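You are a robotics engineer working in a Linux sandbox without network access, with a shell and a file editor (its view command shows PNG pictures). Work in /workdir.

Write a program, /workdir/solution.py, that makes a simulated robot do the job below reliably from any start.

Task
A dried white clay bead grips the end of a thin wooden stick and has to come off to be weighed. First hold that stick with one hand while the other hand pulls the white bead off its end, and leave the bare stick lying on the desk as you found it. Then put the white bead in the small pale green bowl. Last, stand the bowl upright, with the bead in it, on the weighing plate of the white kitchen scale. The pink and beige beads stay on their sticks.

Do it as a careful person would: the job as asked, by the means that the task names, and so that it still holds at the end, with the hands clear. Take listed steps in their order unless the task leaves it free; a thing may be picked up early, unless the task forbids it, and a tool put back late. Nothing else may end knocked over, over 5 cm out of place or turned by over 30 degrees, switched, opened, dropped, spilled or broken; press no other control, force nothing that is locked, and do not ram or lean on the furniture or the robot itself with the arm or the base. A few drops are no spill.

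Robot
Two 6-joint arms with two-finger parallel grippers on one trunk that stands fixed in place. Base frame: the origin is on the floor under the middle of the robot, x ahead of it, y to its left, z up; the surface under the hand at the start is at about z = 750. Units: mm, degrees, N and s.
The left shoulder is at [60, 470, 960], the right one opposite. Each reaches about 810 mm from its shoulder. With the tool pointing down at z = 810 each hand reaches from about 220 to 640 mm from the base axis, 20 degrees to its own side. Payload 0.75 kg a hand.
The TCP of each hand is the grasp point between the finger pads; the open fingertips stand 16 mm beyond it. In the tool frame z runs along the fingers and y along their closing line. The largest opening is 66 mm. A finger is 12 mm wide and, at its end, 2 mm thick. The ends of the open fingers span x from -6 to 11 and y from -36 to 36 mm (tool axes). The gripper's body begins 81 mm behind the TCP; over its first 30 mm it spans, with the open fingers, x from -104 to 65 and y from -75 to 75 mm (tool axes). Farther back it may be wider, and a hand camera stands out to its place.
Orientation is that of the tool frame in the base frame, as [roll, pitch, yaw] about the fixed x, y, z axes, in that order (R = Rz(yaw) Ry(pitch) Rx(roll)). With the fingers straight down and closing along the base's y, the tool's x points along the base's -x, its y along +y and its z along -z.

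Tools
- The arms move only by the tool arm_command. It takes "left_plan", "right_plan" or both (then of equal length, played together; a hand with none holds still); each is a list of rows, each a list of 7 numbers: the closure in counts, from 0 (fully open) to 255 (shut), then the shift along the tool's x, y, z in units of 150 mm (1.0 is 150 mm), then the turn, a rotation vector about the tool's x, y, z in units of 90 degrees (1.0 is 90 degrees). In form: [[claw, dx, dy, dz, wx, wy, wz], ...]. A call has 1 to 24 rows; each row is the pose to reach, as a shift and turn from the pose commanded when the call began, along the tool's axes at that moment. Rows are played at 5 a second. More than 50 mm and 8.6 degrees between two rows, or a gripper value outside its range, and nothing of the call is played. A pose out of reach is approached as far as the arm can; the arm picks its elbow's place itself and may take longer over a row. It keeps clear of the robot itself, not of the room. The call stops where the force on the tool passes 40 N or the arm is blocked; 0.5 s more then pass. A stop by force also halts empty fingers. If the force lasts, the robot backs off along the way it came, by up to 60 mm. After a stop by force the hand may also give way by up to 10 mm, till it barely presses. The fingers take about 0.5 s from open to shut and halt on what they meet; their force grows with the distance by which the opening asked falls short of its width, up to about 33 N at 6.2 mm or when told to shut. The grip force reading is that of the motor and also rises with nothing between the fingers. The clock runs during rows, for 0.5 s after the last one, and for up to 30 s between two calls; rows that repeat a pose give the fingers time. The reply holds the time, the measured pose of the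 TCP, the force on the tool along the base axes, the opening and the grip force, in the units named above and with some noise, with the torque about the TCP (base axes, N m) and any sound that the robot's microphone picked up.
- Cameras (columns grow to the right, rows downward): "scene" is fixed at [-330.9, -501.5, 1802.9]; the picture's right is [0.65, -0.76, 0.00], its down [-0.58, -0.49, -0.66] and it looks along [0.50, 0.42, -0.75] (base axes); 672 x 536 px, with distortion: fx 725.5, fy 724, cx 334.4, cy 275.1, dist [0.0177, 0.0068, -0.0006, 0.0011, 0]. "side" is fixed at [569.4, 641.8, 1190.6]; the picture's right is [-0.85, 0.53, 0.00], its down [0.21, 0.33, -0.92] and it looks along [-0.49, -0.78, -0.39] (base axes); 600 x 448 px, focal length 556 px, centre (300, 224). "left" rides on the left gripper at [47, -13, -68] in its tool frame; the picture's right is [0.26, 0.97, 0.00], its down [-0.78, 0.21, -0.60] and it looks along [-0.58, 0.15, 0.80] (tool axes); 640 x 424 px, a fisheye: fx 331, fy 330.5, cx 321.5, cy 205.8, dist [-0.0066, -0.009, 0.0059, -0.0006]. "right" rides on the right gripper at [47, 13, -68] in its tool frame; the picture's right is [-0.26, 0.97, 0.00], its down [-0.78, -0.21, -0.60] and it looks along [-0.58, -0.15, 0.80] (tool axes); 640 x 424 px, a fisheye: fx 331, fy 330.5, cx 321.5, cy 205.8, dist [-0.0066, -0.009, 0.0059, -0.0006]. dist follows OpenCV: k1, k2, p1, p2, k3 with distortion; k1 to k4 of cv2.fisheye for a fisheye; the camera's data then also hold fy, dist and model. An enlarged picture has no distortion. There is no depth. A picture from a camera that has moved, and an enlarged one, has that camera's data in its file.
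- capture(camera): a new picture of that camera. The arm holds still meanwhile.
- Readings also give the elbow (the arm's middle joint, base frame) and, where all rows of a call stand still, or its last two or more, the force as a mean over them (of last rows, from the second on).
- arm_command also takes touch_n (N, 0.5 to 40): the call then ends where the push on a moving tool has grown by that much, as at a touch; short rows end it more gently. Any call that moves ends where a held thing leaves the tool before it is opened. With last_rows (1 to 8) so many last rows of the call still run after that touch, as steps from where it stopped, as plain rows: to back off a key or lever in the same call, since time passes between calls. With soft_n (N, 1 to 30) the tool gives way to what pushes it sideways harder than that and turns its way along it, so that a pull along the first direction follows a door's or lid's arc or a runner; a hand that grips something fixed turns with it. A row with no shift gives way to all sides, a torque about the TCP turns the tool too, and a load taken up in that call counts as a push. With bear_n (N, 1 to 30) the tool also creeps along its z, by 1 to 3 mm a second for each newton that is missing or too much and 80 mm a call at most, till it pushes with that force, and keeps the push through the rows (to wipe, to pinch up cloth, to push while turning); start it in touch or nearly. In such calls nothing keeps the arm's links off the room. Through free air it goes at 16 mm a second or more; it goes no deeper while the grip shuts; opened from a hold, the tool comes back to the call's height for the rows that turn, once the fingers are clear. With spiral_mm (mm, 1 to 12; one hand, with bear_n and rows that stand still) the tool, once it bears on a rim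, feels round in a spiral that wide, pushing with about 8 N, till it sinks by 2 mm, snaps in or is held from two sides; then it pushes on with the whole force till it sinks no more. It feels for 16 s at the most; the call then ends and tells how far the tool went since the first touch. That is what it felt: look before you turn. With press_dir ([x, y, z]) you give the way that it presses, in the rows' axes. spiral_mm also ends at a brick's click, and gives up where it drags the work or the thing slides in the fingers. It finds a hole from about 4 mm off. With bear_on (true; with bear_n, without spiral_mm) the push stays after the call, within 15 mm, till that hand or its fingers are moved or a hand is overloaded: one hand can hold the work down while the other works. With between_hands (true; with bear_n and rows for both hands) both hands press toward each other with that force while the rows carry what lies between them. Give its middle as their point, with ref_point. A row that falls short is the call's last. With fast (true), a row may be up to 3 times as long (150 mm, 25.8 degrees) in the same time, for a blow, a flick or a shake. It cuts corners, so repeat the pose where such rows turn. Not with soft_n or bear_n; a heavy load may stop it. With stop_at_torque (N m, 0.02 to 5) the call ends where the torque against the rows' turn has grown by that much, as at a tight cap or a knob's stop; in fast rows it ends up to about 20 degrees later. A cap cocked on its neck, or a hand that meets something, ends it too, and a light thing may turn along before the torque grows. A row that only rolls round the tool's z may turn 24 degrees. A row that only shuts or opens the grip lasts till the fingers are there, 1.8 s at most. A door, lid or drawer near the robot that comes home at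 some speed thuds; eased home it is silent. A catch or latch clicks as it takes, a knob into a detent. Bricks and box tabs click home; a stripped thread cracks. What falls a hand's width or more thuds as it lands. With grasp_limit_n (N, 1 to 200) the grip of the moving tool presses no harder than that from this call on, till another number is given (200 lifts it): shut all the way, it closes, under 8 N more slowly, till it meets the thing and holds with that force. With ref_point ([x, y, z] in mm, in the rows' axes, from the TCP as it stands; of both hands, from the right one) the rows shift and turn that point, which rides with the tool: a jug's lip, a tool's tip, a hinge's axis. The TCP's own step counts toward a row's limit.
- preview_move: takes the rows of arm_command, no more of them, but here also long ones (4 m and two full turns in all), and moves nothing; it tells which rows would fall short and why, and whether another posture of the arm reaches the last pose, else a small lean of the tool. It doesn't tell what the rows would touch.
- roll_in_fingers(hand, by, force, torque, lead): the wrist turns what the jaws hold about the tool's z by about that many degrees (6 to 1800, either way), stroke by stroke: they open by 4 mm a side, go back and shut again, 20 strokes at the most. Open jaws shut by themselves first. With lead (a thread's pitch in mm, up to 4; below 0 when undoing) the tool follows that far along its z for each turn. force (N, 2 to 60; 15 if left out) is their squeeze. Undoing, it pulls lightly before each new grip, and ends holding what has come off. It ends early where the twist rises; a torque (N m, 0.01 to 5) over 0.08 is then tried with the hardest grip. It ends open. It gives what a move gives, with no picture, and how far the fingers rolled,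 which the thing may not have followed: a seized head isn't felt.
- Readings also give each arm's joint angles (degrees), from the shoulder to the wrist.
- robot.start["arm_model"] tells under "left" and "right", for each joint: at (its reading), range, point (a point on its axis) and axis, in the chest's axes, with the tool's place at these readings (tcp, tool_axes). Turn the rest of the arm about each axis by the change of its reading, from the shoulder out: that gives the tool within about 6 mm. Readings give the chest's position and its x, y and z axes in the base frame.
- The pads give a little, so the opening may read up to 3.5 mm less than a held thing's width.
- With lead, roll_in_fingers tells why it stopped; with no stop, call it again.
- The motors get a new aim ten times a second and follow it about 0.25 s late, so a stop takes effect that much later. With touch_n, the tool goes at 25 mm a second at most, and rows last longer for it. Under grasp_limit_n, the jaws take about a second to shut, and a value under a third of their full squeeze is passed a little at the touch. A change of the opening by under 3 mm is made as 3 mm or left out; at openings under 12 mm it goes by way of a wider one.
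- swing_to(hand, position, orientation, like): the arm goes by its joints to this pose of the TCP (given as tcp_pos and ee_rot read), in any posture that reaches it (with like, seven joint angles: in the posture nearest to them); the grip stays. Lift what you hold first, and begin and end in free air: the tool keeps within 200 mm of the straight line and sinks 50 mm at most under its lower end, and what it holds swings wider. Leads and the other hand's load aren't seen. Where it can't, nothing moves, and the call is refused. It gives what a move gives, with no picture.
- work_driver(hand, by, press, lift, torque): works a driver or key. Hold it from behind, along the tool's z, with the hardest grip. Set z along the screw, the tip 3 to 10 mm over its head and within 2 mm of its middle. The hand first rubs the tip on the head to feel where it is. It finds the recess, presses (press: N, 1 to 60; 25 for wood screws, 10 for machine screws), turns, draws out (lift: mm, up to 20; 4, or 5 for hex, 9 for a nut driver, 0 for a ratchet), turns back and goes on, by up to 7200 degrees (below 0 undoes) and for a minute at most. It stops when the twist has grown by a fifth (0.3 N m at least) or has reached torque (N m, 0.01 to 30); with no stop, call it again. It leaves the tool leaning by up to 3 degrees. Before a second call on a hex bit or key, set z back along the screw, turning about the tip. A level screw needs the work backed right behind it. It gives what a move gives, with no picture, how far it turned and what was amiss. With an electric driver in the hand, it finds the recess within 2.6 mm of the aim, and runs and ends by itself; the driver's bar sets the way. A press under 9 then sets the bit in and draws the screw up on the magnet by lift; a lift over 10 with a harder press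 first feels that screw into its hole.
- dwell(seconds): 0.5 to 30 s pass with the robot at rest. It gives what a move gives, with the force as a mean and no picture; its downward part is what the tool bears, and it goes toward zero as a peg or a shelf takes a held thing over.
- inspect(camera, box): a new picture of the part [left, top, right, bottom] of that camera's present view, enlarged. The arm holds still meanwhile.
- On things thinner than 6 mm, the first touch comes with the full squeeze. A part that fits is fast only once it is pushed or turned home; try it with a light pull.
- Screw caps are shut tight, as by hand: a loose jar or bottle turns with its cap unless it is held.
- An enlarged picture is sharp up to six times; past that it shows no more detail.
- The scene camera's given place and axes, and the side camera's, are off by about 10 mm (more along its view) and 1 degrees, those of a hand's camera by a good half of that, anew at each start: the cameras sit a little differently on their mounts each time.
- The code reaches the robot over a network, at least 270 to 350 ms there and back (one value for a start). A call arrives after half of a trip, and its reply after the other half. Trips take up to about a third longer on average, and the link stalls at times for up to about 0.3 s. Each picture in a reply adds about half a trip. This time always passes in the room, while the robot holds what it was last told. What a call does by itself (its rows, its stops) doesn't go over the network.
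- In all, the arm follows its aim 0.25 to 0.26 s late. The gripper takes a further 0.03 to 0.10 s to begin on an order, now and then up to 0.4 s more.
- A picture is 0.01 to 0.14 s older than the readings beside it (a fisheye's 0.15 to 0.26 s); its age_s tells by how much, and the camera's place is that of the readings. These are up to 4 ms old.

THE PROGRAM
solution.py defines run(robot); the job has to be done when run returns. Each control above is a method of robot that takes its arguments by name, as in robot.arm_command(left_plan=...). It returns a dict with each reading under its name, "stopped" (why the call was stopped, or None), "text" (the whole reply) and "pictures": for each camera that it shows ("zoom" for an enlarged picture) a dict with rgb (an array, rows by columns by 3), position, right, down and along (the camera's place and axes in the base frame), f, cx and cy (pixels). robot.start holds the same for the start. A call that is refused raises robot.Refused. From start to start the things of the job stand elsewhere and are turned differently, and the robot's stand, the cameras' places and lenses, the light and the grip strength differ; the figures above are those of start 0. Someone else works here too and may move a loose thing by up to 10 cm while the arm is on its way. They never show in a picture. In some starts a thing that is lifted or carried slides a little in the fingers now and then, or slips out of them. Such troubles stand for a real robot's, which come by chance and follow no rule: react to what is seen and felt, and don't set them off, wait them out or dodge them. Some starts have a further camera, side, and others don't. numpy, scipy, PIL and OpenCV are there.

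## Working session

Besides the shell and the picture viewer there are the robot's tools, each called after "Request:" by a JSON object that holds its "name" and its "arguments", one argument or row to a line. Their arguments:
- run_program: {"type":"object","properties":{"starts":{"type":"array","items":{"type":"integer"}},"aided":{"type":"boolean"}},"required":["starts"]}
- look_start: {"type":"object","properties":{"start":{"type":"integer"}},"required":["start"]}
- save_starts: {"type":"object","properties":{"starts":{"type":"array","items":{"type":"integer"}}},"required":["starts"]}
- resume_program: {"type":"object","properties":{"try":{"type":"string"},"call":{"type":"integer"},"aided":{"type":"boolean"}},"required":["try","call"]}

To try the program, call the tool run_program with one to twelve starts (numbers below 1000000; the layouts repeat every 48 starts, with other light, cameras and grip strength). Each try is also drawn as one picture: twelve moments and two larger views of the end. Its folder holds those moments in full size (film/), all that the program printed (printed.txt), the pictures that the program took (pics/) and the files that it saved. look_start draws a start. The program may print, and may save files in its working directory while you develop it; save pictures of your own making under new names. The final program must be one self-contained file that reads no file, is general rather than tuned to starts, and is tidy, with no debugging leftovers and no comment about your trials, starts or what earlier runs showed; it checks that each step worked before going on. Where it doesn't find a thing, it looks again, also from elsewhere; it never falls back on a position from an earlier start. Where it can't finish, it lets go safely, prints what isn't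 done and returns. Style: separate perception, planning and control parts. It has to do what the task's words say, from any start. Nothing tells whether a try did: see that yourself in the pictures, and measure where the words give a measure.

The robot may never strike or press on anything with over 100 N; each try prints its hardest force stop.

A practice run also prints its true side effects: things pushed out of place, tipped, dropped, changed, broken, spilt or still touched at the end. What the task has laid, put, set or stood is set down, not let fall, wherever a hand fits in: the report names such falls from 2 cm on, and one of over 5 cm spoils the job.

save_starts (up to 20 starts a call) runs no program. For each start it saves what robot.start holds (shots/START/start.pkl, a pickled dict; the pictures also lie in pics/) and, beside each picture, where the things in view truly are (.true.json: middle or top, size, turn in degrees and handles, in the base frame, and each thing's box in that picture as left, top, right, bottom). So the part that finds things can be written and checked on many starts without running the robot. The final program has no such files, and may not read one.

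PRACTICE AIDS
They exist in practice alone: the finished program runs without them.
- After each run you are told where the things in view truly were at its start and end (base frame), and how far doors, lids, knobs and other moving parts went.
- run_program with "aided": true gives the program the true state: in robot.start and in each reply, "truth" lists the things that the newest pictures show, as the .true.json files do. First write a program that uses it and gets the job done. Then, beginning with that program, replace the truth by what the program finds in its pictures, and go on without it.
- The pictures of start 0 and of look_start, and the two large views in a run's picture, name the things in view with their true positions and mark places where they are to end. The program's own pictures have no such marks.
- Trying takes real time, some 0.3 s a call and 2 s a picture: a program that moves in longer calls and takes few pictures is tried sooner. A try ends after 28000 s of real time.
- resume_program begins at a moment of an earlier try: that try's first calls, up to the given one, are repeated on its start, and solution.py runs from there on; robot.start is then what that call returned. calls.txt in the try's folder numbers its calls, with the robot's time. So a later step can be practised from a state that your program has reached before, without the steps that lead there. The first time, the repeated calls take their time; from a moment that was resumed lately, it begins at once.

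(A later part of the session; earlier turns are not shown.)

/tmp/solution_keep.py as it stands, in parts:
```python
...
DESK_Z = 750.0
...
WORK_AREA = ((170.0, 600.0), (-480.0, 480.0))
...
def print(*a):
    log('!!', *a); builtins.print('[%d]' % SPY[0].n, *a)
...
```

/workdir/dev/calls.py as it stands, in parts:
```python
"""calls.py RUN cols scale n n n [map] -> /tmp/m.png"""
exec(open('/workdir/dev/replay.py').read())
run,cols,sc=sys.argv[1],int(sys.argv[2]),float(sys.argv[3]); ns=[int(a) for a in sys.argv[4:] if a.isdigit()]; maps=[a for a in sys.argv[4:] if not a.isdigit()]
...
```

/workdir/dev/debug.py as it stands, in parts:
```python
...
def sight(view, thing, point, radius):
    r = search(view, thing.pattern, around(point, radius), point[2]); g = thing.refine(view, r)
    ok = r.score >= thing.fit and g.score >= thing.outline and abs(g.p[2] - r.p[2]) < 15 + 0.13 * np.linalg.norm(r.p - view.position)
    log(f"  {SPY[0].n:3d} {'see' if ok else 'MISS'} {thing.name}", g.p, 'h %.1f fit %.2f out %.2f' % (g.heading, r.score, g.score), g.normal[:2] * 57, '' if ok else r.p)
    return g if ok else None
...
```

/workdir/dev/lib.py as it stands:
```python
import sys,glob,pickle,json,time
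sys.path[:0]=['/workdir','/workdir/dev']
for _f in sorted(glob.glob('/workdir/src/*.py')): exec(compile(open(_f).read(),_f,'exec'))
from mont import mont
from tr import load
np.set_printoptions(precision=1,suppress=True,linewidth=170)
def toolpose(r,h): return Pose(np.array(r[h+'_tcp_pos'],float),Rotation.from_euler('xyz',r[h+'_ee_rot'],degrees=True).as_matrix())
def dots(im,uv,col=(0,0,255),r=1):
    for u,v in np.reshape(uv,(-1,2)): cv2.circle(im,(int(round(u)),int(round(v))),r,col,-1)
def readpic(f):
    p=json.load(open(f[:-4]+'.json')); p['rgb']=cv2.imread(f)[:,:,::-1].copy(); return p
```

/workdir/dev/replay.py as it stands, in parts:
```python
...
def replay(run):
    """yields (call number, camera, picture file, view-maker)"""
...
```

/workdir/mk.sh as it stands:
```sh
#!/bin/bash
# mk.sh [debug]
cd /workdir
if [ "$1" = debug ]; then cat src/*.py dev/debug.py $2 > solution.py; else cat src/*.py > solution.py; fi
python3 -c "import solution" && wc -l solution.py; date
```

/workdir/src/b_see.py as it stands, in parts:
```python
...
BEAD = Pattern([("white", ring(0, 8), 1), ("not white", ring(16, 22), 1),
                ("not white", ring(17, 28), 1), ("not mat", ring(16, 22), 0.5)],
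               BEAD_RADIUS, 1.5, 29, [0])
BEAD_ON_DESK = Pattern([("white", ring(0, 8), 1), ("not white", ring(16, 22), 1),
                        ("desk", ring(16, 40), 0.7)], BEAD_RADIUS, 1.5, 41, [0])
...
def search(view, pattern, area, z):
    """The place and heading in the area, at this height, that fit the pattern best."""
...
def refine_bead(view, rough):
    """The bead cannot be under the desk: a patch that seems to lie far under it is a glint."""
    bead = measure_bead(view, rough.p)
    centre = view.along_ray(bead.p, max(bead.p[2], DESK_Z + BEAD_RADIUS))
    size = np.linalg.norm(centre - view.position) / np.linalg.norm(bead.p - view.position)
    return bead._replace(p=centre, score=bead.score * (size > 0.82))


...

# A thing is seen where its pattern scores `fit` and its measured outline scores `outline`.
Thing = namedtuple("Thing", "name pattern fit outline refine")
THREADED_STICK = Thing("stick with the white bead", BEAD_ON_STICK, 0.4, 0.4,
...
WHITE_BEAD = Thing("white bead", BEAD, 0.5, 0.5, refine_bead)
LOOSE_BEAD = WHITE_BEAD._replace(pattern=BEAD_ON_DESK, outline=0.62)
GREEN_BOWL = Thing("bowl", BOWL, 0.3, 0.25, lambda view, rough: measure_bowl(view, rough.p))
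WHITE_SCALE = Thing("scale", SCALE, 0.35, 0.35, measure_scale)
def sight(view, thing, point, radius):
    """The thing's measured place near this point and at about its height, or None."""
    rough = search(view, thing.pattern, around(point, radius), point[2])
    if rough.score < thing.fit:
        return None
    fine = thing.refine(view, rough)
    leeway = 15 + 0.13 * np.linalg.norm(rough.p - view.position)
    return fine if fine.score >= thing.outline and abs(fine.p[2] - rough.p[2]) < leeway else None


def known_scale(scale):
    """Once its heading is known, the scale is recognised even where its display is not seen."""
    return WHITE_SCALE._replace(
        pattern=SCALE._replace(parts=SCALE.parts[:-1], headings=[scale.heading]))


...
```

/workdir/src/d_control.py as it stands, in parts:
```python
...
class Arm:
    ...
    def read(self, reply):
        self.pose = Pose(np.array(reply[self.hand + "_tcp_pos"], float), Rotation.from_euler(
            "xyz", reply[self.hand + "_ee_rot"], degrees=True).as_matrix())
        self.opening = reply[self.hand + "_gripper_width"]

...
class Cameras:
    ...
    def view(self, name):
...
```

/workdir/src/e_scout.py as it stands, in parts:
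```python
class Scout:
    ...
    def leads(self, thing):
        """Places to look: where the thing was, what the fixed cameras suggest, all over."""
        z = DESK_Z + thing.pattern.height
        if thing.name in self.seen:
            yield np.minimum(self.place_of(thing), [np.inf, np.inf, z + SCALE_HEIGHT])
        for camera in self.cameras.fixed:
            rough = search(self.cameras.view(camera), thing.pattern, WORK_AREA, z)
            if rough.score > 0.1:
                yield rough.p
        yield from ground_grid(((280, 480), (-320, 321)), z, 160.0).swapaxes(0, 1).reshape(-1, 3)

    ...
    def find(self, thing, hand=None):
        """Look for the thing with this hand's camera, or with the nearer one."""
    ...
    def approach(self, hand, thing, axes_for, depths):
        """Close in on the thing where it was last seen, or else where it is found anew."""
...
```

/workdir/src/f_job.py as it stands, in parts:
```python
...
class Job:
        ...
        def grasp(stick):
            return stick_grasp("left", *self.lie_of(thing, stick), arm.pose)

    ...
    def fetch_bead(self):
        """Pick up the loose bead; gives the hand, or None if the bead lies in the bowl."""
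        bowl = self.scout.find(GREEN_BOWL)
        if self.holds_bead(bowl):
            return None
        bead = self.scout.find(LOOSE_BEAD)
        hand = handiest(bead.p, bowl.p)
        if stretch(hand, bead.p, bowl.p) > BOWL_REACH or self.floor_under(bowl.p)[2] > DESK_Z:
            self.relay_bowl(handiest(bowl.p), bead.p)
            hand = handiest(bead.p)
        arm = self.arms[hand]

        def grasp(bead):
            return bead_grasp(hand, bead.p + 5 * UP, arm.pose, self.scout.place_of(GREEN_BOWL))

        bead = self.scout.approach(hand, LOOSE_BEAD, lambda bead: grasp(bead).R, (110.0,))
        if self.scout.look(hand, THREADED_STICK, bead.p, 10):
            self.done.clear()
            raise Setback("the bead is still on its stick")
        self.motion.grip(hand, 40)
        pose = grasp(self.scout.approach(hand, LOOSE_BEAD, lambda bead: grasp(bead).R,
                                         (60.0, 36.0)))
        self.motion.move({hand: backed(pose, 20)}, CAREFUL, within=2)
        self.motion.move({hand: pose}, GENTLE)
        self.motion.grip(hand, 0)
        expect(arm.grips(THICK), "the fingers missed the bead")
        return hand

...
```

```bash
cd /workdir; cat > /tmp/t7.py <<'E'
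exec(open('/workdir/dev/replay.py').read())
run,a,b=sys.argv[1],int(sys.argv[2]),int(sys.argv[3])
for n,cam,f,v,pic,arms in replay(run):
    if n<a: continue
    if n>b: break
    r=search(v,BEAD_ON_DESK,WORK_AREA,DESK_Z+10.5); r0=search(v,BEAD,WORK_AREA,DESK_Z+10.5)
    g=refine_bead(v,r)
    ok=r.score>=0.5 and g.score>=0.62
    if ok or cam in('scene','side') or r.score>0.42: print(n,cam,'OK ' if ok else '   ',r.p[:2].round(),'%.2f %.2f'%(r.score,g.score),'old',r0.p[:2].round(),'%.2f'%r0.score)
E
(python3 /tmp/t7.py runs/012_start30 44 260 > /tmp/a.txt & python3 /tmp/t7.py runs/012_start31 50 195 > /tmp/b.txt; wait); cat /tmp/a.txt; echo; cat /tmp/b.txt
```

```text
46 left OK  [ 389. -118.] 0.58 0.89 old [ 389. -118.] 0.64
48 left OK  [ 392. -120.] 0.60 0.86 old [ 392. -120.] 0.65
52 right     [538. 285.] 0.56 0.32 old [ 394. -138.] 0.63
54 right OK  [ 395. -146.] 0.69 1.00 old [ 395. -146.] 0.79
56 right OK  [ 394. -144.] 0.70 1.00 old [ 394. -146.] 0.77
57 right OK  [ 394. -144.] 0.70 1.00 old [ 394. -144.] 0.77
60 right OK  [ 394. -146.] 0.69 1.00 old [ 394. -144.] 0.79
62 right OK  [ 394. -144.] 0.65 1.00 old [ 394. -144.] 0.77
69 right     [336.  69.] 0.45 0.26 old [584.  78.] 0.54
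72 right     [316. -39.] 0.51 0.18 old [316. -36.] 0.55
82 right     [368. 208.] 0.53 0.49 old [ 344. -204.] 0.72
86 right     [599. 288.] 0.49 0.46 old [ 335. -204.] 0.71
89 right     [184. 458.] 0.43 0.39 old [ 334. -201.] 0.67
94 right     [314.  68.] 0.52 0.25 old [ 342. -202.] 0.62
96 right     [222. 256.] 0.54 0.25 old [222. 258.] 0.61
104 right     [366. 206.] 0.49 0.51 old [316. -87.] 0.55
106 right     [362. 204.] 0.42 0.49 old [316. -87.] 0.53
107 scene     [593. 244.] 0.41 0.58 old [ 569. -280.] 0.60
111 right     [366. 206.] 0.50 0.49 old [316. -87.] 0.55
119 right     [ 590. -378.] 0.43 0.62 old [ 590. -378.] 0.48
120 scene     [593. 244.] 0.40 0.61 old [274. 200.] 0.54
123 left     [563. 392.] 0.46 0.50 old [ 546. -450.] 0.63
124 side     [413. 414.] 0.47 0.46 old [304. -93.] 0.57
127 right     [372. 214.] 0.58 0.50 old [316. -87.] 0.55
133 right     [ 599. -366.] 0.50 0.64 old [ 599. -366.] 0.56
135 right     [ 593. -372.] 0.49 0.61 old [ 594. -370.] 0.56
138 left OK  [ 556. -324.] 0.54 0.71 old [ 542. -284.] 0.60
140 left     [575. 264.] 0.42 0.44 old [306. -94.] 0.41
142 left     [572. 393.] 0.55 0.60 old [ 528. -284.] 0.61
144 left     [563. 392.] 0.49 0.61 old [563. 390.] 0.51
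148 left     [545. 261.] 0.43 0.40 old [546. 380.] 0.41
151 right     [ 588. -376.] 0.43 0.58 old [ 590. -376.] 0.49
152 scene     [450. 372.] 0.39 0.58 old [274. 200.] 0.53
155 left     [563. 392.] 0.46 0.51 old [ 546. -447.] 0.55
156 side     [551. 418.] 0.48 0.69 old [300. 340.] 0.89
158 left     [233. 224.] 0.60 0.50 old [233. 224.] 0.61
161 right     [ 599. -369.] 0.48 0.64 old [316. -87.] 0.56
164 left     [242. 218.] 0.47 0.42 old [242. 218.] 0.46
166 left     [ 418. -348.] 0.58 0.25 old [ 418. -348.] 0.63
167 scene     [593. 244.] 0.41 0.58 old [ 598. -280.] 0.57
168 side     [551. 418.] 0.48 0.68 old [299. 342.] 0.85
170 left     [233. 226.] 0.58 0.43 old [232. 226.] 0.56
172 left     [ 568. -340.] 0.56 0.49 old [ 512. -406.] 0.58
174 left     [ 557. -327.] 0.68 0.47 old [ 558. -327.] 0.75
176 left OK  [ 552. -320.] 0.53 0.68 old [ 539. -280.] 0.59
178 left     [574. 262.] 0.42 0.49 old [306. -94.] 0.37
180 left     [570. 392.] 0.55 0.61 old [ 528. -285.] 0.62
182 left     [563. 392.] 0.49 0.61 old [563. 390.] 0.51
184 left     [536. 266.] 0.42 0.42 old [238. 309.] 0.41
186 left     [545. 260.] 0.43 0.42 old [545. 380.] 0.42
188 left     [ 418. -346.] 0.56 0.40 old [ 416. -345.] 0.66
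189 scene     [593. 244.] 0.40 0.61 old [ 598. -279.] 0.58
192 right     [ 586. -376.] 0.45 0.53 old [ 588. -375.] 0.50
194 right     [ 599. -369.] 0.48 0.68 old [316. -87.] 0.65
204 right     [ 584. -378.] 0.44 0.57 old [570. -62.] 0.63
211 right     [ 584. -378.] 0.45 0.57 old [570. -64.] 0.61
213 right     [366. 207.] 0.49 0.53 old [ 599. -368.] 0.56
223 right     [ 584. -378.] 0.44 0.56 old [570. -68.] 0.62
230 right     [ 584. -376.] 0.45 0.56 old [572. -66.] 0.57
232 right     [370. 210.] 0.56 0.53 old [ 599. -368.] 0.56
244 right     [ 584. -376.] 0.45 0.57 old [572. -66.] 0.63
251 right     [ 584. -378.] 0.44 0.57 old [572. -66.] 0.62
253 right     [ 599. -369.] 0.48 0.69 old [ 599. -368.] 0.56

59 right OK  [ 316. -226.] 0.87 0.97 old [ 314. -226.] 0.87
61 right OK  [ 314. -228.] 0.90 1.00 old [ 312. -226.] 0.91
63 right OK  [ 320. -225.] 0.92 1.00 old [ 320. -225.] 0.93
65 right OK  [ 302. -225.] 0.81 0.68 old [ 302. -225.] 0.80
67 right     [548. 201.] 0.49 0.33 old [ 260. -159.] 0.55
76 right OK  [ 312. -222.] 0.80 0.86 old [ 312. -222.] 0.79
85 right OK  [ 320. -230.] 0.92 1.00 old [ 320. -230.] 0.92
87 right OK  [ 318. -230.] 0.94 1.00 old [ 318. -230.] 0.94
89 right OK  [ 318. -230.] 0.91 1.00 old [ 318. -230.] 0.92
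91 right OK  [ 318. -230.] 0.92 1.00 old [ 317. -230.] 0.93
93 right OK  [ 318. -230.] 0.93 1.00 old [ 318. -230.] 0.94
95 right OK  [ 318. -231.] 0.94 1.00 old [ 318. -231.] 0.94
97 right OK  [ 318. -230.] 0.91 1.00 old [ 317. -230.] 0.92
99 right OK  [ 317. -228.] 0.94 1.00 old [ 317. -228.] 0.94
101 right OK  [ 318. -230.] 0.92 1.00 old [ 317. -230.] 0.92
103 right OK  [ 318. -230.] 0.92 1.00 old [ 318. -231.] 0.92
105 right OK  [ 318. -230.] 0.92 1.00 old [ 318. -230.] 0.93
107 right OK  [ 318. -230.] 0.93 1.00 old [ 318. -230.] 0.93
109 right OK  [ 318. -230.] 0.94 1.00 old [ 318. -230.] 0.94
110 scene OK  [ 311. -208.] 0.92 1.00 old [ 311. -208.] 0.92
113 left     [420. 370.] 0.60 0.43 old [419. 372.] 0.53
114 scene OK  [ 311. -210.] 0.92 1.00 old [ 311. -210.] 0.92
116 left     [534. 249.] 0.49 0.32 old [ 558. -213.] 0.59
118 left     [ 294. -210.] 0.51 0.28 old [304. -87.] 0.73
127 left OK  [ 296. -219.] 0.74 0.64 old [ 296. -219.] 0.69
135 left OK  [ 298. -222.] 0.78 0.71 old [ 298. -220.] 0.80
141 left     [ 294. -226.] 0.74 0.35 old [ 296. -226.] 0.71
145 scene OK  [ 311. -208.] 0.92 1.00 old [ 311. -210.] 0.92
153 left     [374. 202.] 0.55 0.31 old [372. 202.] 0.69
155 left     [418. 375.] 0.73 0.46 old [416. 375.] 0.68
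156 scene OK  [ 311. -208.] 0.92 1.00 old [ 311. -208.] 0.92
159 right OK  [ 304. -230.] 0.90 1.00 old [ 304. -230.] 0.91
162 left     [419. 374.] 0.58 0.44 old [374. 202.] 0.69
164 left     [ 446. -442.] 0.57 0.18 old [ 444. -441.] 0.61
166 left     [ 454. -418.] 0.61 0.40 old [380. 207.] 0.69
168 left     [ 302. -198.] 0.74 0.50 old [ 302. -198.] 0.72
171 left     [ 302. -183.] 0.66 0.43 old [386. 306.] 0.64
175 left     [ 404. -171.] 0.49 0.14 old [386. 308.] 0.58
178 left     [426. 411.] 0.45 0.25 old [ 558. -238.] 0.68
186 right OK  [ 305. -226.] 0.91 1.00 old [ 305. -226.] 0.91
187 right OK  [ 306. -228.] 0.91 1.00 old [ 306. -228.] 0.91
190 right OK  [ 306. -222.] 0.90 1.00 old [ 305. -222.] 0.91
192 right OK  [ 308. -220.] 0.87 0.68 old [ 308. -220.] 0.90
```

```bash
cd /workdir; python3 - <<'E'
def sub(f,a,b,n=1):
    s=open(f).read(); assert s.count(a)>=1,(f,a); open(f,'w').write(s.replace(a,b) if n==0 else s.replace(a,b,n))
B='src/b_see.py'; E_='src/e_scout.py'; F='src/f_job.py'
sub(B,'''# A thing is seen where its pattern scores `fit` and its measured outline scores `outline`.
Thing = namedtuple("Thing", "name pattern fit outline refine")''','''# A thing is seen where its pattern scores `fit` and its measured outline scores `outline`;
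# it is not looked for farther ahead than `back`.
Thing = namedtuple("Thing", "name pattern fit outline refine back", defaults=[np.inf])''')
sub(B,'''LOOSE_BEAD = WHITE_BEAD._replace(pattern=BEAD_ON_DESK, outline=0.62)
''','')
sub(B,'''    if rough.score < thing.fit:
''','''    if rough.score < thing.fit or rough.p[0] > thing.back:
''')
sub(B,'''def known_scale(scale):''','''def loose_bead(stick):
    """The bead on the free part of the desk, which ends a little behind the stick's place."""
    return WHITE_BEAD._replace(pattern=BEAD_ON_DESK, outline=0.62, back=stick[0] + 130)


def known_scale(scale):''')
sub(E_,'''        for camera in self.cameras.fixed:
            rough = search(self.cameras.view(camera), thing.pattern, WORK_AREA, z)
''','''        area = (np.minimum(WORK_AREA[0], thing.back), WORK_AREA[1])
        for camera in self.cameras.fixed:
            rough = search(self.cameras.view(camera), thing.pattern, area, z)
''')
sub(F,'''        bead = self.scout.find(LOOSE_BEAD)
''','''        loose = loose_bead(self.stick_home.middle)
        bead = self.scout.find(loose)
''')
sub(F,'''        bead = self.scout.approach(hand, LOOSE_BEAD, lambda''','''        bead = self.scout.approach(hand, loose, lambda''')
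sub(F,'''        pose = grasp(self.scout.approach(hand, LOOSE_BEAD, lambda bead: grasp(bead).R,
                                         (60.0, 36.0)))''','''        pose = grasp(self.scout.approach(hand, loose, lambda bead: grasp(bead).R, (60.0, 36.0)))''')
sub('dev/debug.py','ok = r.score >= thing.fit and','ok = r.p[0] <= thing.back and r.score >= thing.fit and')
E
./mk.sh debug
```

```text
1443 solution.py
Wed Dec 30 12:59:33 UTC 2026
```

Request:
{"name": "run_program", "arguments": {
  "starts": [12,16,17,30,32,33]
}}

```text
start 12: the program ran to its end; ended at 302 s after 190 calls; force stops 0; side effects: none; picture: runs/016_start12/film.png
truly, at the start (base frame, mm): white bead stick middle [333.0, 86.0, 756.0], turned -90.0 degrees; white clay bead middle [296.0, 71.0, 760.0], turned -90.0 degrees; bead bowl top [277.0, -229.0, 757.0], turned -41.0 degrees; bead bowl middle [277.0, -229.0, 767.0], turned -41.0 degrees; kitchen scale pan top [328.0, 300.0, 768.0], turned -90.0 degrees; blue clay ball middle [465.0, 335.0, 769.0]; kitchen scale middle [310.0, 300.0, 759.0], turned -90.0 degrees; pointed clay offcut middle [485.0, 71.0, 755.0]; black clay ball middle [538.0, 325.0, 765.0]; kitchen scale tare button middle [247.0, 261.0, 769.0], slid to -0.0 (shut 0.0, open 2.0); white work tile middle [495.0, 360.0, 753.0], turned -88.0 degrees; smooth clay boot middle [613.0, 111.0, 783.0]; pink clay bead middle [670.0, 142.0, 837.0], turned -108.0 degrees; beige clay bead middle [686.0, 188.0, 837.0], turned -108.0 degrees; pink clay ball middle [530.0, 395.0, 768.0]; clay trimming middle [455.0, 6.0, 754.0], turned -90.0 degrees
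truly, at the end (base frame, mm): white bead stick middle [331.0, 86.0, 752.0], turned 112.0 degrees; white clay bead middle [324.0, 306.0, 785.0], turned -28.0 degrees; bead bowl top [333.0, 293.0, 775.0], turned 13.0 degrees; bead bowl middle [333.0, 293.0, 785.0], turned 13.0 degrees; kitchen scale pan top [328.0, 300.0, 768.0], turned -90.0 degrees; kitchen scale middle [310.0, 300.0, 759.0], turned -90.0 degrees; kitchen scale tare button middle [247.0, 261.0, 769.0], slid to -0.0 (shut 0.0, open 2.0); blue clay ball middle [465.0, 335.0, 769.0]; large display base middle [500.0, -410.0, 802.0], turned -90.0 degrees; turntable plate middle [500.0, -410.0, 791.0], turned to -0.0 degrees (shut 0.0, open 360.0); white work tile middle [495.0, 360.0, 753.0], turned -88.0 degrees; tablet next key middle [557.0, -268.0, 852.0], slid to -0.0 (shut 0.0, open 1.0); tablet back key middle [545.0, -256.0, 827.0], slid to -0.0 (shut 0.0, open 1.0); modelling turntable middle [500.0, -410.0, 766.0], turned -90.0 degrees; clear clay roller middle [495.0, 463.0, 762.0], turned -89.0 degrees; pink clay ball middle [530.0, 395.0, 768.0]
truly, parts that move: kitchen scale tare button slides from 0 (shut) to 2 (open) mm: -0 at the start, -0 to -0 on the way, -0 at the end; tablet back key slides from 0 (shut) to 1 (open) mm: -0 at the start, -0 to -0 on the way, -0 at the end; tablet power key slides from 0 (shut) to 1 (open) mm: -0 at the start, -0 to -0 on the way, -0 at the end; tablet next key slides from 0 (shut) to 1 (open) mm: -0 at the start, -0 to -0 on the way, -0 at the end; turntable plate turns from 0 (shut) to 360 (open) degrees: -0 at the start, -0 to -0 on the way, -0 at the end
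[76] While trying to stand the bowl on the scale: stopped in row 10 (right hand): the held thing left the tool; the commanded pose is now the measured one.
[90] While trying to stand the bowl on the scale: the bowl was moved.
[103] While trying to stand the bowl on the scale: the bowl was moved.
[116] While trying to stand the bowl on the scale: the bowl was moved.

start 16: the program ran to its end; ended at 237 s after 151 calls; force stops 0; side effects: none; picture: runs/016_start16/film.png
truly, at the start (base frame, mm): white bead stick middle [333.0, -14.0, 756.0], turned -90.0 degrees; white clay bead middle [296.0, -29.0, 760.0], turned -90.0 degrees; bead bowl top [284.0, -237.0, 757.0], turned 107.0 degrees; bead bowl middle [284.0, -237.0, 767.0], turned 107.0 degrees; kitchen scale pan top [328.0, 200.0, 768.0], turned -90.0 degrees; kitchen scale tare button middle [247.0, 161.0, 769.0], slid to -0.0 (shut 0.0, open 2.0); kitchen scale middle [310.0, 200.0, 759.0], turned -90.0 degrees; blue clay ball middle [465.0, 235.0, 769.0]; pointed clay offcut middle [485.0, -29.0, 755.0]; lamp head middle [652.0, -190.0, 1115.0], turned to 15.0 degrees (shut 0.0, open 30.0); green modelling tool middle [483.0, -128.0, 756.0], turned 37.0 degrees; black clay ball middle [538.0, 225.0, 765.0]; white work tile middle [495.0, 260.0, 753.0], turned -88.0 degrees; smooth clay boot middle [613.0, 11.0, 783.0]; steel detail rod middle [544.0, -170.0, 756.0], turned 36.0 degrees; tablet next key middle [557.0, -368.0, 852.0], slid to -0.0 (shut 0.0, open 1.0)
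truly, at the end (base frame, mm): white bead stick middle [330.0, -17.0, 752.0], turned 111.0 degrees; white clay bead middle [318.0, 210.0, 785.0], turned -107.0 degrees; bead bowl top [329.0, 202.0, 775.0], turned 108.0 degrees; bead bowl middle [329.0, 202.0, 785.0], turned 108.0 degrees; kitchen scale pan top [328.0, 200.0, 768.0], turned -90.0 degrees; kitchen scale middle [310.0, 200.0, 759.0], turned -90.0 degrees; kitchen scale tare button middle [247.0, 161.0, 769.0], slid to -0.0 (shut 0.0, open 2.0); blue clay ball middle [465.0, 235.0, 769.0]; clear clay roller middle [495.0, 363.0, 762.0], turned -89.0 degrees; clear rolling paddle middle [465.0, 445.0, 767.0], turned -94.0 degrees; tablet back key middle [545.0, -356.0, 827.0], slid to -0.0 (shut 0.0, open 1.0); tablet power key middle [527.0, -337.0, 787.0], slid to -0.0 (shut 0.0, open 1.0); white work tile middle [495.0, 260.0, 753.0], turned -88.0 degrees; pink clay ball middle [530.0, 295.0, 768.0]; large display base middle [500.0, -510.0, 802.0], turned -90.0 degrees; turntable plate middle [500.0, -510.0, 791.0], turned to -0.0 degrees (shut 0.0, open 360.0)
truly, parts that move: kitchen scale tare button slides from 0 (shut) to 2 (open) mm: -0 at the start, -0 to -0 on the way, -0 at the end; lamp head turns from 0 (shut) to 30 (open) degrees: 15 at the start, 15 to 15 on the way, 15 at the end; tablet next key slides from 0 (shut) to 1 (open) mm: -0 at the start, -0 to -0 on the way, -0 at the end; tablet power key slides from 0 (shut) to 1 (open) mm: -0 at the start, -0 to -0 on the way, -0 at the end; tablet back key slides from 0 (shut) to 1 (open) mm: -0 at the start, -0 to -0 on the way, -0 at the end; turntable plate turns from 0 (shut) to 360 (open) degrees: -0 at the start, -0 to -0 on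 the way, -0 at the end
[105] While trying to stand the bowl on the scale: stopped in row 1 (left hand): the held thing left the tool; the commanded pose is now the measured one.

start 17: the program ran to its end; ended at 214 s after 125 calls; force stops 0; side effects: none; picture: runs/016_start17/film.png
truly, at the start (base frame, mm): white bead stick middle [333.0, -14.0, 756.0], turned -90.0 degrees; white clay bead middle [296.0, -29.0, 760.0], turned -90.0 degrees; bead bowl top [303.0, -165.0, 757.0], turned -148.0 degrees; bead bowl middle [303.0, -165.0, 767.0], turned -148.0 degrees; kitchen scale pan top [328.0, 200.0, 768.0], turned -90.0 degrees; kitchen scale tare button middle [247.0, 161.0, 769.0], slid to -0.0 (shut 0.0, open 2.0); kitchen scale middle [310.0, 200.0, 759.0], turned -90.0 degrees; blue clay ball middle [465.0, 235.0, 769.0]; pointed clay offcut middle [485.0, -29.0, 755.0]; white work tile middle [495.0, 260.0, 753.0], turned -88.0 degrees; black clay ball middle [538.0, 225.0, 765.0]; clay trimming middle [455.0, -94.0, 754.0], turned -90.0 degrees; lamp head middle [652.0, -190.0, 1115.0], turned to 15.0 degrees (shut 0.0, open 30.0); pink clay ball middle [530.0, 295.0, 768.0]; green modelling tool middle [483.0, -128.0, 756.0], turned 37.0 degrees; smooth clay boot middle [613.0, 11.0, 783.0]
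truly, at the end (base frame, mm): white bead stick middle [334.0, -15.0, 752.0], turned -70.0 degrees; white clay bead middle [322.0, 173.0, 785.0], turned 72.0 degrees; bead bowl top [317.0, 186.0, 775.0], turned -170.0 degrees; bead bowl middle [317.0, 186.0, 785.0], turned -170.0 degrees; kitchen scale pan top [328.0, 200.0, 768.0], turned -90.0 degrees; kitchen scale middle [310.0, 200.0, 759.0], turned -90.0 degrees; blue clay ball middle [465.0, 235.0, 769.0]; clear clay roller middle [495.0, 363.0, 762.0], turned -89.0 degrees; kitchen scale tare button middle [247.0, 161.0, 769.0], slid to -0.0 (shut 0.0, open 2.0); clear rolling paddle middle [465.0, 445.0, 767.0], turned -94.0 degrees; tablet back key middle [545.0, -356.0, 827.0], slid to -0.0 (shut 0.0, open 1.0); tablet next key middle [557.0, -368.0, 852.0], slid to -0.0 (shut 0.0, open 1.0); tablet power key middle [527.0, -337.0, 787.0], slid to -0.0 (shut 0.0, open 1.0); white work tile middle [495.0, 260.0, 753.0], turned -88.0 degrees; pink clay ball middle [530.0, 295.0, 768.0]; large display base middle [500.0, -510.0, 802.0], turned -90.0 degrees
truly, parts that move: kitchen scale tare button slides from 0 (shut) to 2 (open) mm: -0 at the start, -0 to -0 on the way, -0 at the end; lamp head turns from 0 (shut) to 30 (open) degrees: 15 at the start, 15 to 15 on the way, 15 at the end; tablet power key slides from 0 (shut) to 1 (open) mm: -0 at the start, -0 to -0 on the way, -0 at the end; turntable plate turns from 0 (shut) to 360 (open) degrees: -0 at the start, -0 to -0 on the way, -0 at the end; tablet back key slides from 0 (shut) to 1 (open) mm: -0 at the start, -0 to -0 on the way, -0 at the end; tablet next key slides from 0 (shut) to 1 (open) mm: -0 at the start, -0 to -0 on the way, -0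 at the end

start 30: the program ran to its end; ended at 203 s after 121 calls; force stops 0; side effects: none; picture: runs/016_start30/film.png
truly, at the start (base frame, mm): white bead stick middle [333.0, 36.0, 756.0], turned -90.0 degrees; white clay bead middle [296.0, 21.0, 760.0], turned -90.0 degrees; bead bowl top [293.0, -260.0, 757.0], turned 78.0 degrees; bead bowl middle [293.0, -260.0, 767.0], turned 78.0 degrees; kitchen scale pan top [328.0, 250.0, 768.0], turned -90.0 degrees; kitchen scale tare button middle [247.0, 211.0, 769.0], slid to -0.0 (shut 0.0, open 2.0); pointed clay offcut middle [485.0, 21.0, 755.0]; kitchen scale middle [310.0, 250.0, 759.0], turned -90.0 degrees; green modelling tool middle [483.0, -78.0, 756.0], turned 37.0 degrees; blue clay ball middle [465.0, 285.0, 769.0]; creased clay boot middle [553.0, -28.0, 758.0]; lamp head middle [652.0, -140.0, 1115.0], turned to 15.0 degrees (shut 0.0, open 30.0); smooth clay boot middle [613.0, 61.0, 783.0]; tablet next key middle [557.0, -318.0, 852.0], slid to -0.0 (shut 0.0, open 1.0); grey craft mat middle [565.0, -49.0, 751.0], turned -90.0 degrees; big clay offcut middle [552.0, -77.0, 755.0]
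truly, at the end (base frame, mm): white bead stick middle [332.0, 34.0, 752.0], turned -68.0 degrees; white clay bead middle [334.0, 240.0, 785.0], turned -97.0 degrees; bead bowl top [333.0, 254.0, 775.0], turned 124.0 degrees; bead bowl middle [333.0, 254.0, 785.0], turned 124.0 degrees; kitchen scale pan top [328.0, 250.0, 768.0], turned -90.0 degrees; kitchen scale middle [310.0, 250.0, 759.0], turned -90.0 degrees; kitchen scale tare button middle [247.0, 211.0, 769.0], slid to -0.0 (shut 0.0, open 2.0); blue clay ball middle [465.0, 285.0, 769.0]; white work tile middle [495.0, 310.0, 753.0], turned -88.0 degrees; tablet back key middle [545.0, -306.0, 827.0], slid to -0.0 (shut 0.0, open 1.0); large display base middle [500.0, -460.0, 802.0], turned -90.0 degrees; clear clay roller middle [495.0, 413.0, 762.0], turned -89.0 degrees; tablet next key middle [557.0, -318.0, 852.0], slid to -0.0 (shut 0.0, open 1.0); turntable plate middle [500.0, -460.0, 791.0], turned to -0.0 degrees (shut 0.0, open 360.0); tablet power key middle [527.0, -287.0, 787.0], slid to -0.0 (shut 0.0, open 1.0); pink clay ball middle [530.0, 345.0, 768.0]
truly, parts that move: kitchen scale tare button slides from 0 (shut) to 2 (open) mm: -0 at the start, -0 to -0 on the way, -0 at the end; lamp head turns from 0 (shut) to 30 (open) degrees: 15 at the start, 15 to 15 on the way, 15 at the end; tablet next key slides from 0 (shut) to 1 (open) mm: -0 at the start, -0 to -0 on the way, -0 at the end; tablet back key slides from 0 (shut) to 1 (open) mm: -0 at the start, -0 to -0 on the way, -0 at the end; tablet power key slides from 0 (shut) to 1 (open) mm: -0 at the start, -0 to -0 on the way, -0 at the end; turntable plate turns from 0 (shut) to 360 (open) degrees: -0 at the start, -0 to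 -0 on the way, -0 at the end

start 32: the program ran to its end; ended at 533 s after 364 calls; force stops 0; side effects: none; picture: runs/016_start32/film.png
truly, at the start (base frame, mm): white bead stick middle [333.0, 36.0, 756.0], turned -90.0 degrees; white clay bead middle [296.0, 21.0, 760.0], turned -90.0 degrees; bead bowl top [241.0, -150.0, 757.0], turned 9.0 degrees; bead bowl middle [241.0, -150.0, 767.0], turned 9.0 degrees; kitchen scale pan top [328.0, 250.0, 768.0], turned -90.0 degrees; kitchen scale tare button middle [247.0, 211.0, 769.0], slid to -0.0 (shut 0.0, open 2.0); kitchen scale middle [310.0, 250.0, 759.0], turned -90.0 degrees; blue clay ball middle [465.0, 285.0, 769.0]; pointed clay offcut middle [485.0, 21.0, 755.0]; clay trimming middle [455.0, -44.0, 754.0], turned -90.0 degrees; green modelling tool middle [483.0, -78.0, 756.0], turned 37.0 degrees; lamp head middle [652.0, -140.0, 1115.0], turned to 15.0 degrees (shut 0.0, open 30.0); black clay ball middle [538.0, 275.0, 765.0]; white work tile middle [495.0, 310.0, 753.0], turned -88.0 degrees; steel detail rod middle [544.0, -120.0, 756.0], turned 36.0 degrees; pink clay ball middle [530.0, 345.0, 768.0]
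truly, at the end (base frame, mm): white bead stick middle [331.0, 35.0, 752.0], turned -70.0 degrees; white clay bead middle [243.0, -135.0, 767.0], turned -151.0 degrees; bead bowl top [241.0, -150.0, 757.0], turned 9.0 degrees; bead bowl middle [241.0, -150.0, 767.0], turned 9.0 degrees; kitchen scale pan top [328.0, 250.0, 768.0], turned -90.0 degrees; kitchen scale middle [310.0, 250.0, 759.0], turned -90.0 degrees; kitchen scale tare button middle [247.0, 211.0, 769.0], slid to -0.0 (shut 0.0, open 2.0); blue clay ball middle [465.0, 285.0, 769.0]; white work tile middle [495.0, 310.0, 753.0], turned -88.0 degrees; tablet back key middle [545.0, -306.0, 827.0], slid to -0.0 (shut 0.0, open 1.0); tablet next key middle [557.0, -318.0, 852.0], slid to -0.0 (shut 0.0, open 1.0); clear clay roller middle [495.0, 413.0, 762.0], turned -89.0 degrees; large display base middle [500.0, -460.0, 802.0], turned -90.0 degrees; turntable plate middle [500.0, -460.0, 791.0], turned to -0.0 degrees (shut 0.0, open 360.0); tablet power key middle [527.0, -287.0, 787.0], slid to -0.0 (shut 0.0, open 1.0); pink clay ball middle [530.0, 345.0, 768.0]
truly, parts that move: kitchen scale tare button slides from 0 (shut) to 2 (open) mm: -0 at the start, -0 to -0 on the way, -0 at the end; lamp head turns from 0 (shut) to 30 (open) degrees: 15 at the start, 15 to 15 on the way, 15 at the end; tablet power key slides from 0 (shut) to 1 (open) mm: -0 at the start, -0 to -0 on the way, -0 at the end; tablet back key slides from 0 (shut) to 1 (open) mm: -0 at the start, -0 to -0 on the way, -0 at the end; turntable plate turns from 0 (shut) to 360 (open) degrees: -0 at the start, -0 to -0 on the way, -0 at the end; tablet next key slides from 0 (shut) to 1 (open) mm: -0 at the start, -0 to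 -0 on the way, -0 at the end; tablet holder turns from 0 (shut) to -45 (open) degrees: 0.1 at the start, 0.1 to 0.1 on the way, 0.1 at the end
[58] While trying to put the bead in the bowl: the bead is not in the bowl.
[91] While trying to put the bead in the bowl: the white bead is not to be seen.
[125] While trying to put the bead in the bowl: the white bead is not to be seen.
[159] While trying to put the bead in the bowl: the white bead is not to be seen.
[193] While trying to put the bead in the bowl: the white bead is not to be seen.
[227] While trying to put the bead in the bowl: the white bead is not to be seen.
[261] While trying to put the bead in the bowl: the white bead is not to be seen.
[295] While trying to put the bead in the bowl: the white bead is not to be seen.
[329] While trying to put the bead in the bowl: the white bead is not to be seen.
[363] While trying to put the bead in the bowl: the white bead is not to be seen.
[364] Not done: put the bead in the bowl.
[364] Not done: stand the bowl on the scale.

start 33: the program ran to its end; ended at 198 s after 125 calls; force stops 0; side effects: none; picture: runs/016_start33/film.png
truly, at the start (base frame, mm): white bead stick middle [333.0, 86.0, 756.0], turned -90.0 degrees; white clay bead middle [296.0, 71.0, 760.0], turned -90.0 degrees; bead bowl top [327.0, -229.0, 757.0], turned 24.0 degrees; bead bowl middle [327.0, -229.0, 767.0], turned 24.0 degrees; kitchen scale pan top [328.0, 300.0, 768.0], turned -90.0 degrees; tablet next key middle [557.0, -268.0, 852.0], slid to -0.0 (shut 0.0, open 1.0); tablet back key middle [545.0, -256.0, 827.0], slid to -0.0 (shut 0.0, open 1.0); tablet power key middle [527.0, -237.0, 787.0], slid to -0.0 (shut 0.0, open 1.0); kitchen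 scale middle [310.0, 300.0, 759.0], turned -90.0 degrees; kitchen scale tare button middle [247.0, 261.0, 769.0], slid to -0.0 (shut 0.0, open 2.0); white tablet middle [608.0, -194.0, 818.0], turned -136.0 degrees; blue clay ball middle [465.0, 335.0, 769.0]; tablet holder middle [611.0, -197.0, 817.0], turned to 0.1 degrees (shut 0.0, open -45.0); pointed clay offcut middle [485.0, 71.0, 755.0]; steel detail rod middle [544.0, -70.0, 756.0], turned 36.0 degrees; green modelling tool middle [483.0, -28.0, 756.0], turned 37.0 degrees
truly, at the end (base frame, mm): white bead stick middle [330.0, 87.0, 752.0], turned -68.0 degrees; white clay bead middle [315.0, 300.0, 785.0], turned -80.0 degrees; bead bowl top [330.0, 302.0, 775.0], turned 15.0 degrees; bead bowl middle [330.0, 302.0, 785.0], turned 15.0 degrees; kitchen scale pan top [328.0, 300.0, 768.0], turned -90.0 degrees; kitchen scale middle [310.0, 300.0, 759.0], turned -90.0 degrees; kitchen scale tare button middle [247.0, 261.0, 769.0], slid to -0.0 (shut 0.0, open 2.0); blue clay ball middle [465.0, 335.0, 769.0]; large display base middle [500.0, -410.0, 802.0], turned -90.0 degrees; turntable plate middle [500.0, -410.0, 791.0], turned to -0.0 degrees (shut 0.0, open 360.0); white work tile middle [495.0, 360.0, 753.0], turned -88.0 degrees; modelling turntable middle [500.0, -410.0, 766.0], turned -90.0 degrees; tablet next key middle [557.0, -268.0, 852.0], slid to -0.0 (shut 0.0, open 1.0); tablet back key middle [545.0, -256.0, 827.0], slid to -0.0 (shut 0.0, open 1.0); pink clay ball middle [530.0, 395.0, 768.0]; clear clay roller middle [495.0, 463.0, 762.0], turned -89.0 degrees
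truly, parts that move: tablet next key slides from 0 (shut) to 1 (open) mm: -0 at the start, -0 to -0 on the way, -0 at the end; tablet back key slides from 0 (shut) to 1 (open) mm: -0 at the start, -0 to -0 on the way, -0 at the end; tablet power key slides from 0 (shut) to 1 (open) mm: -0 at the start, -0 to -0 on the way, -0 at the end; kitchen scale tare button slides from 0 (shut) to 2 (open) mm: -0 at the start, -0 to -0 on the way, -0 at the end; tablet holder turns from 0 (shut) to -45 (open) degrees: 0.1 at the start, 0.1 to 0.1 on the way, 0.1 at the end; turntable plate turns from 0 (shut) to 360 (open) degrees: -0 at the start, -0 to -0 on the way, -0 at the end
```

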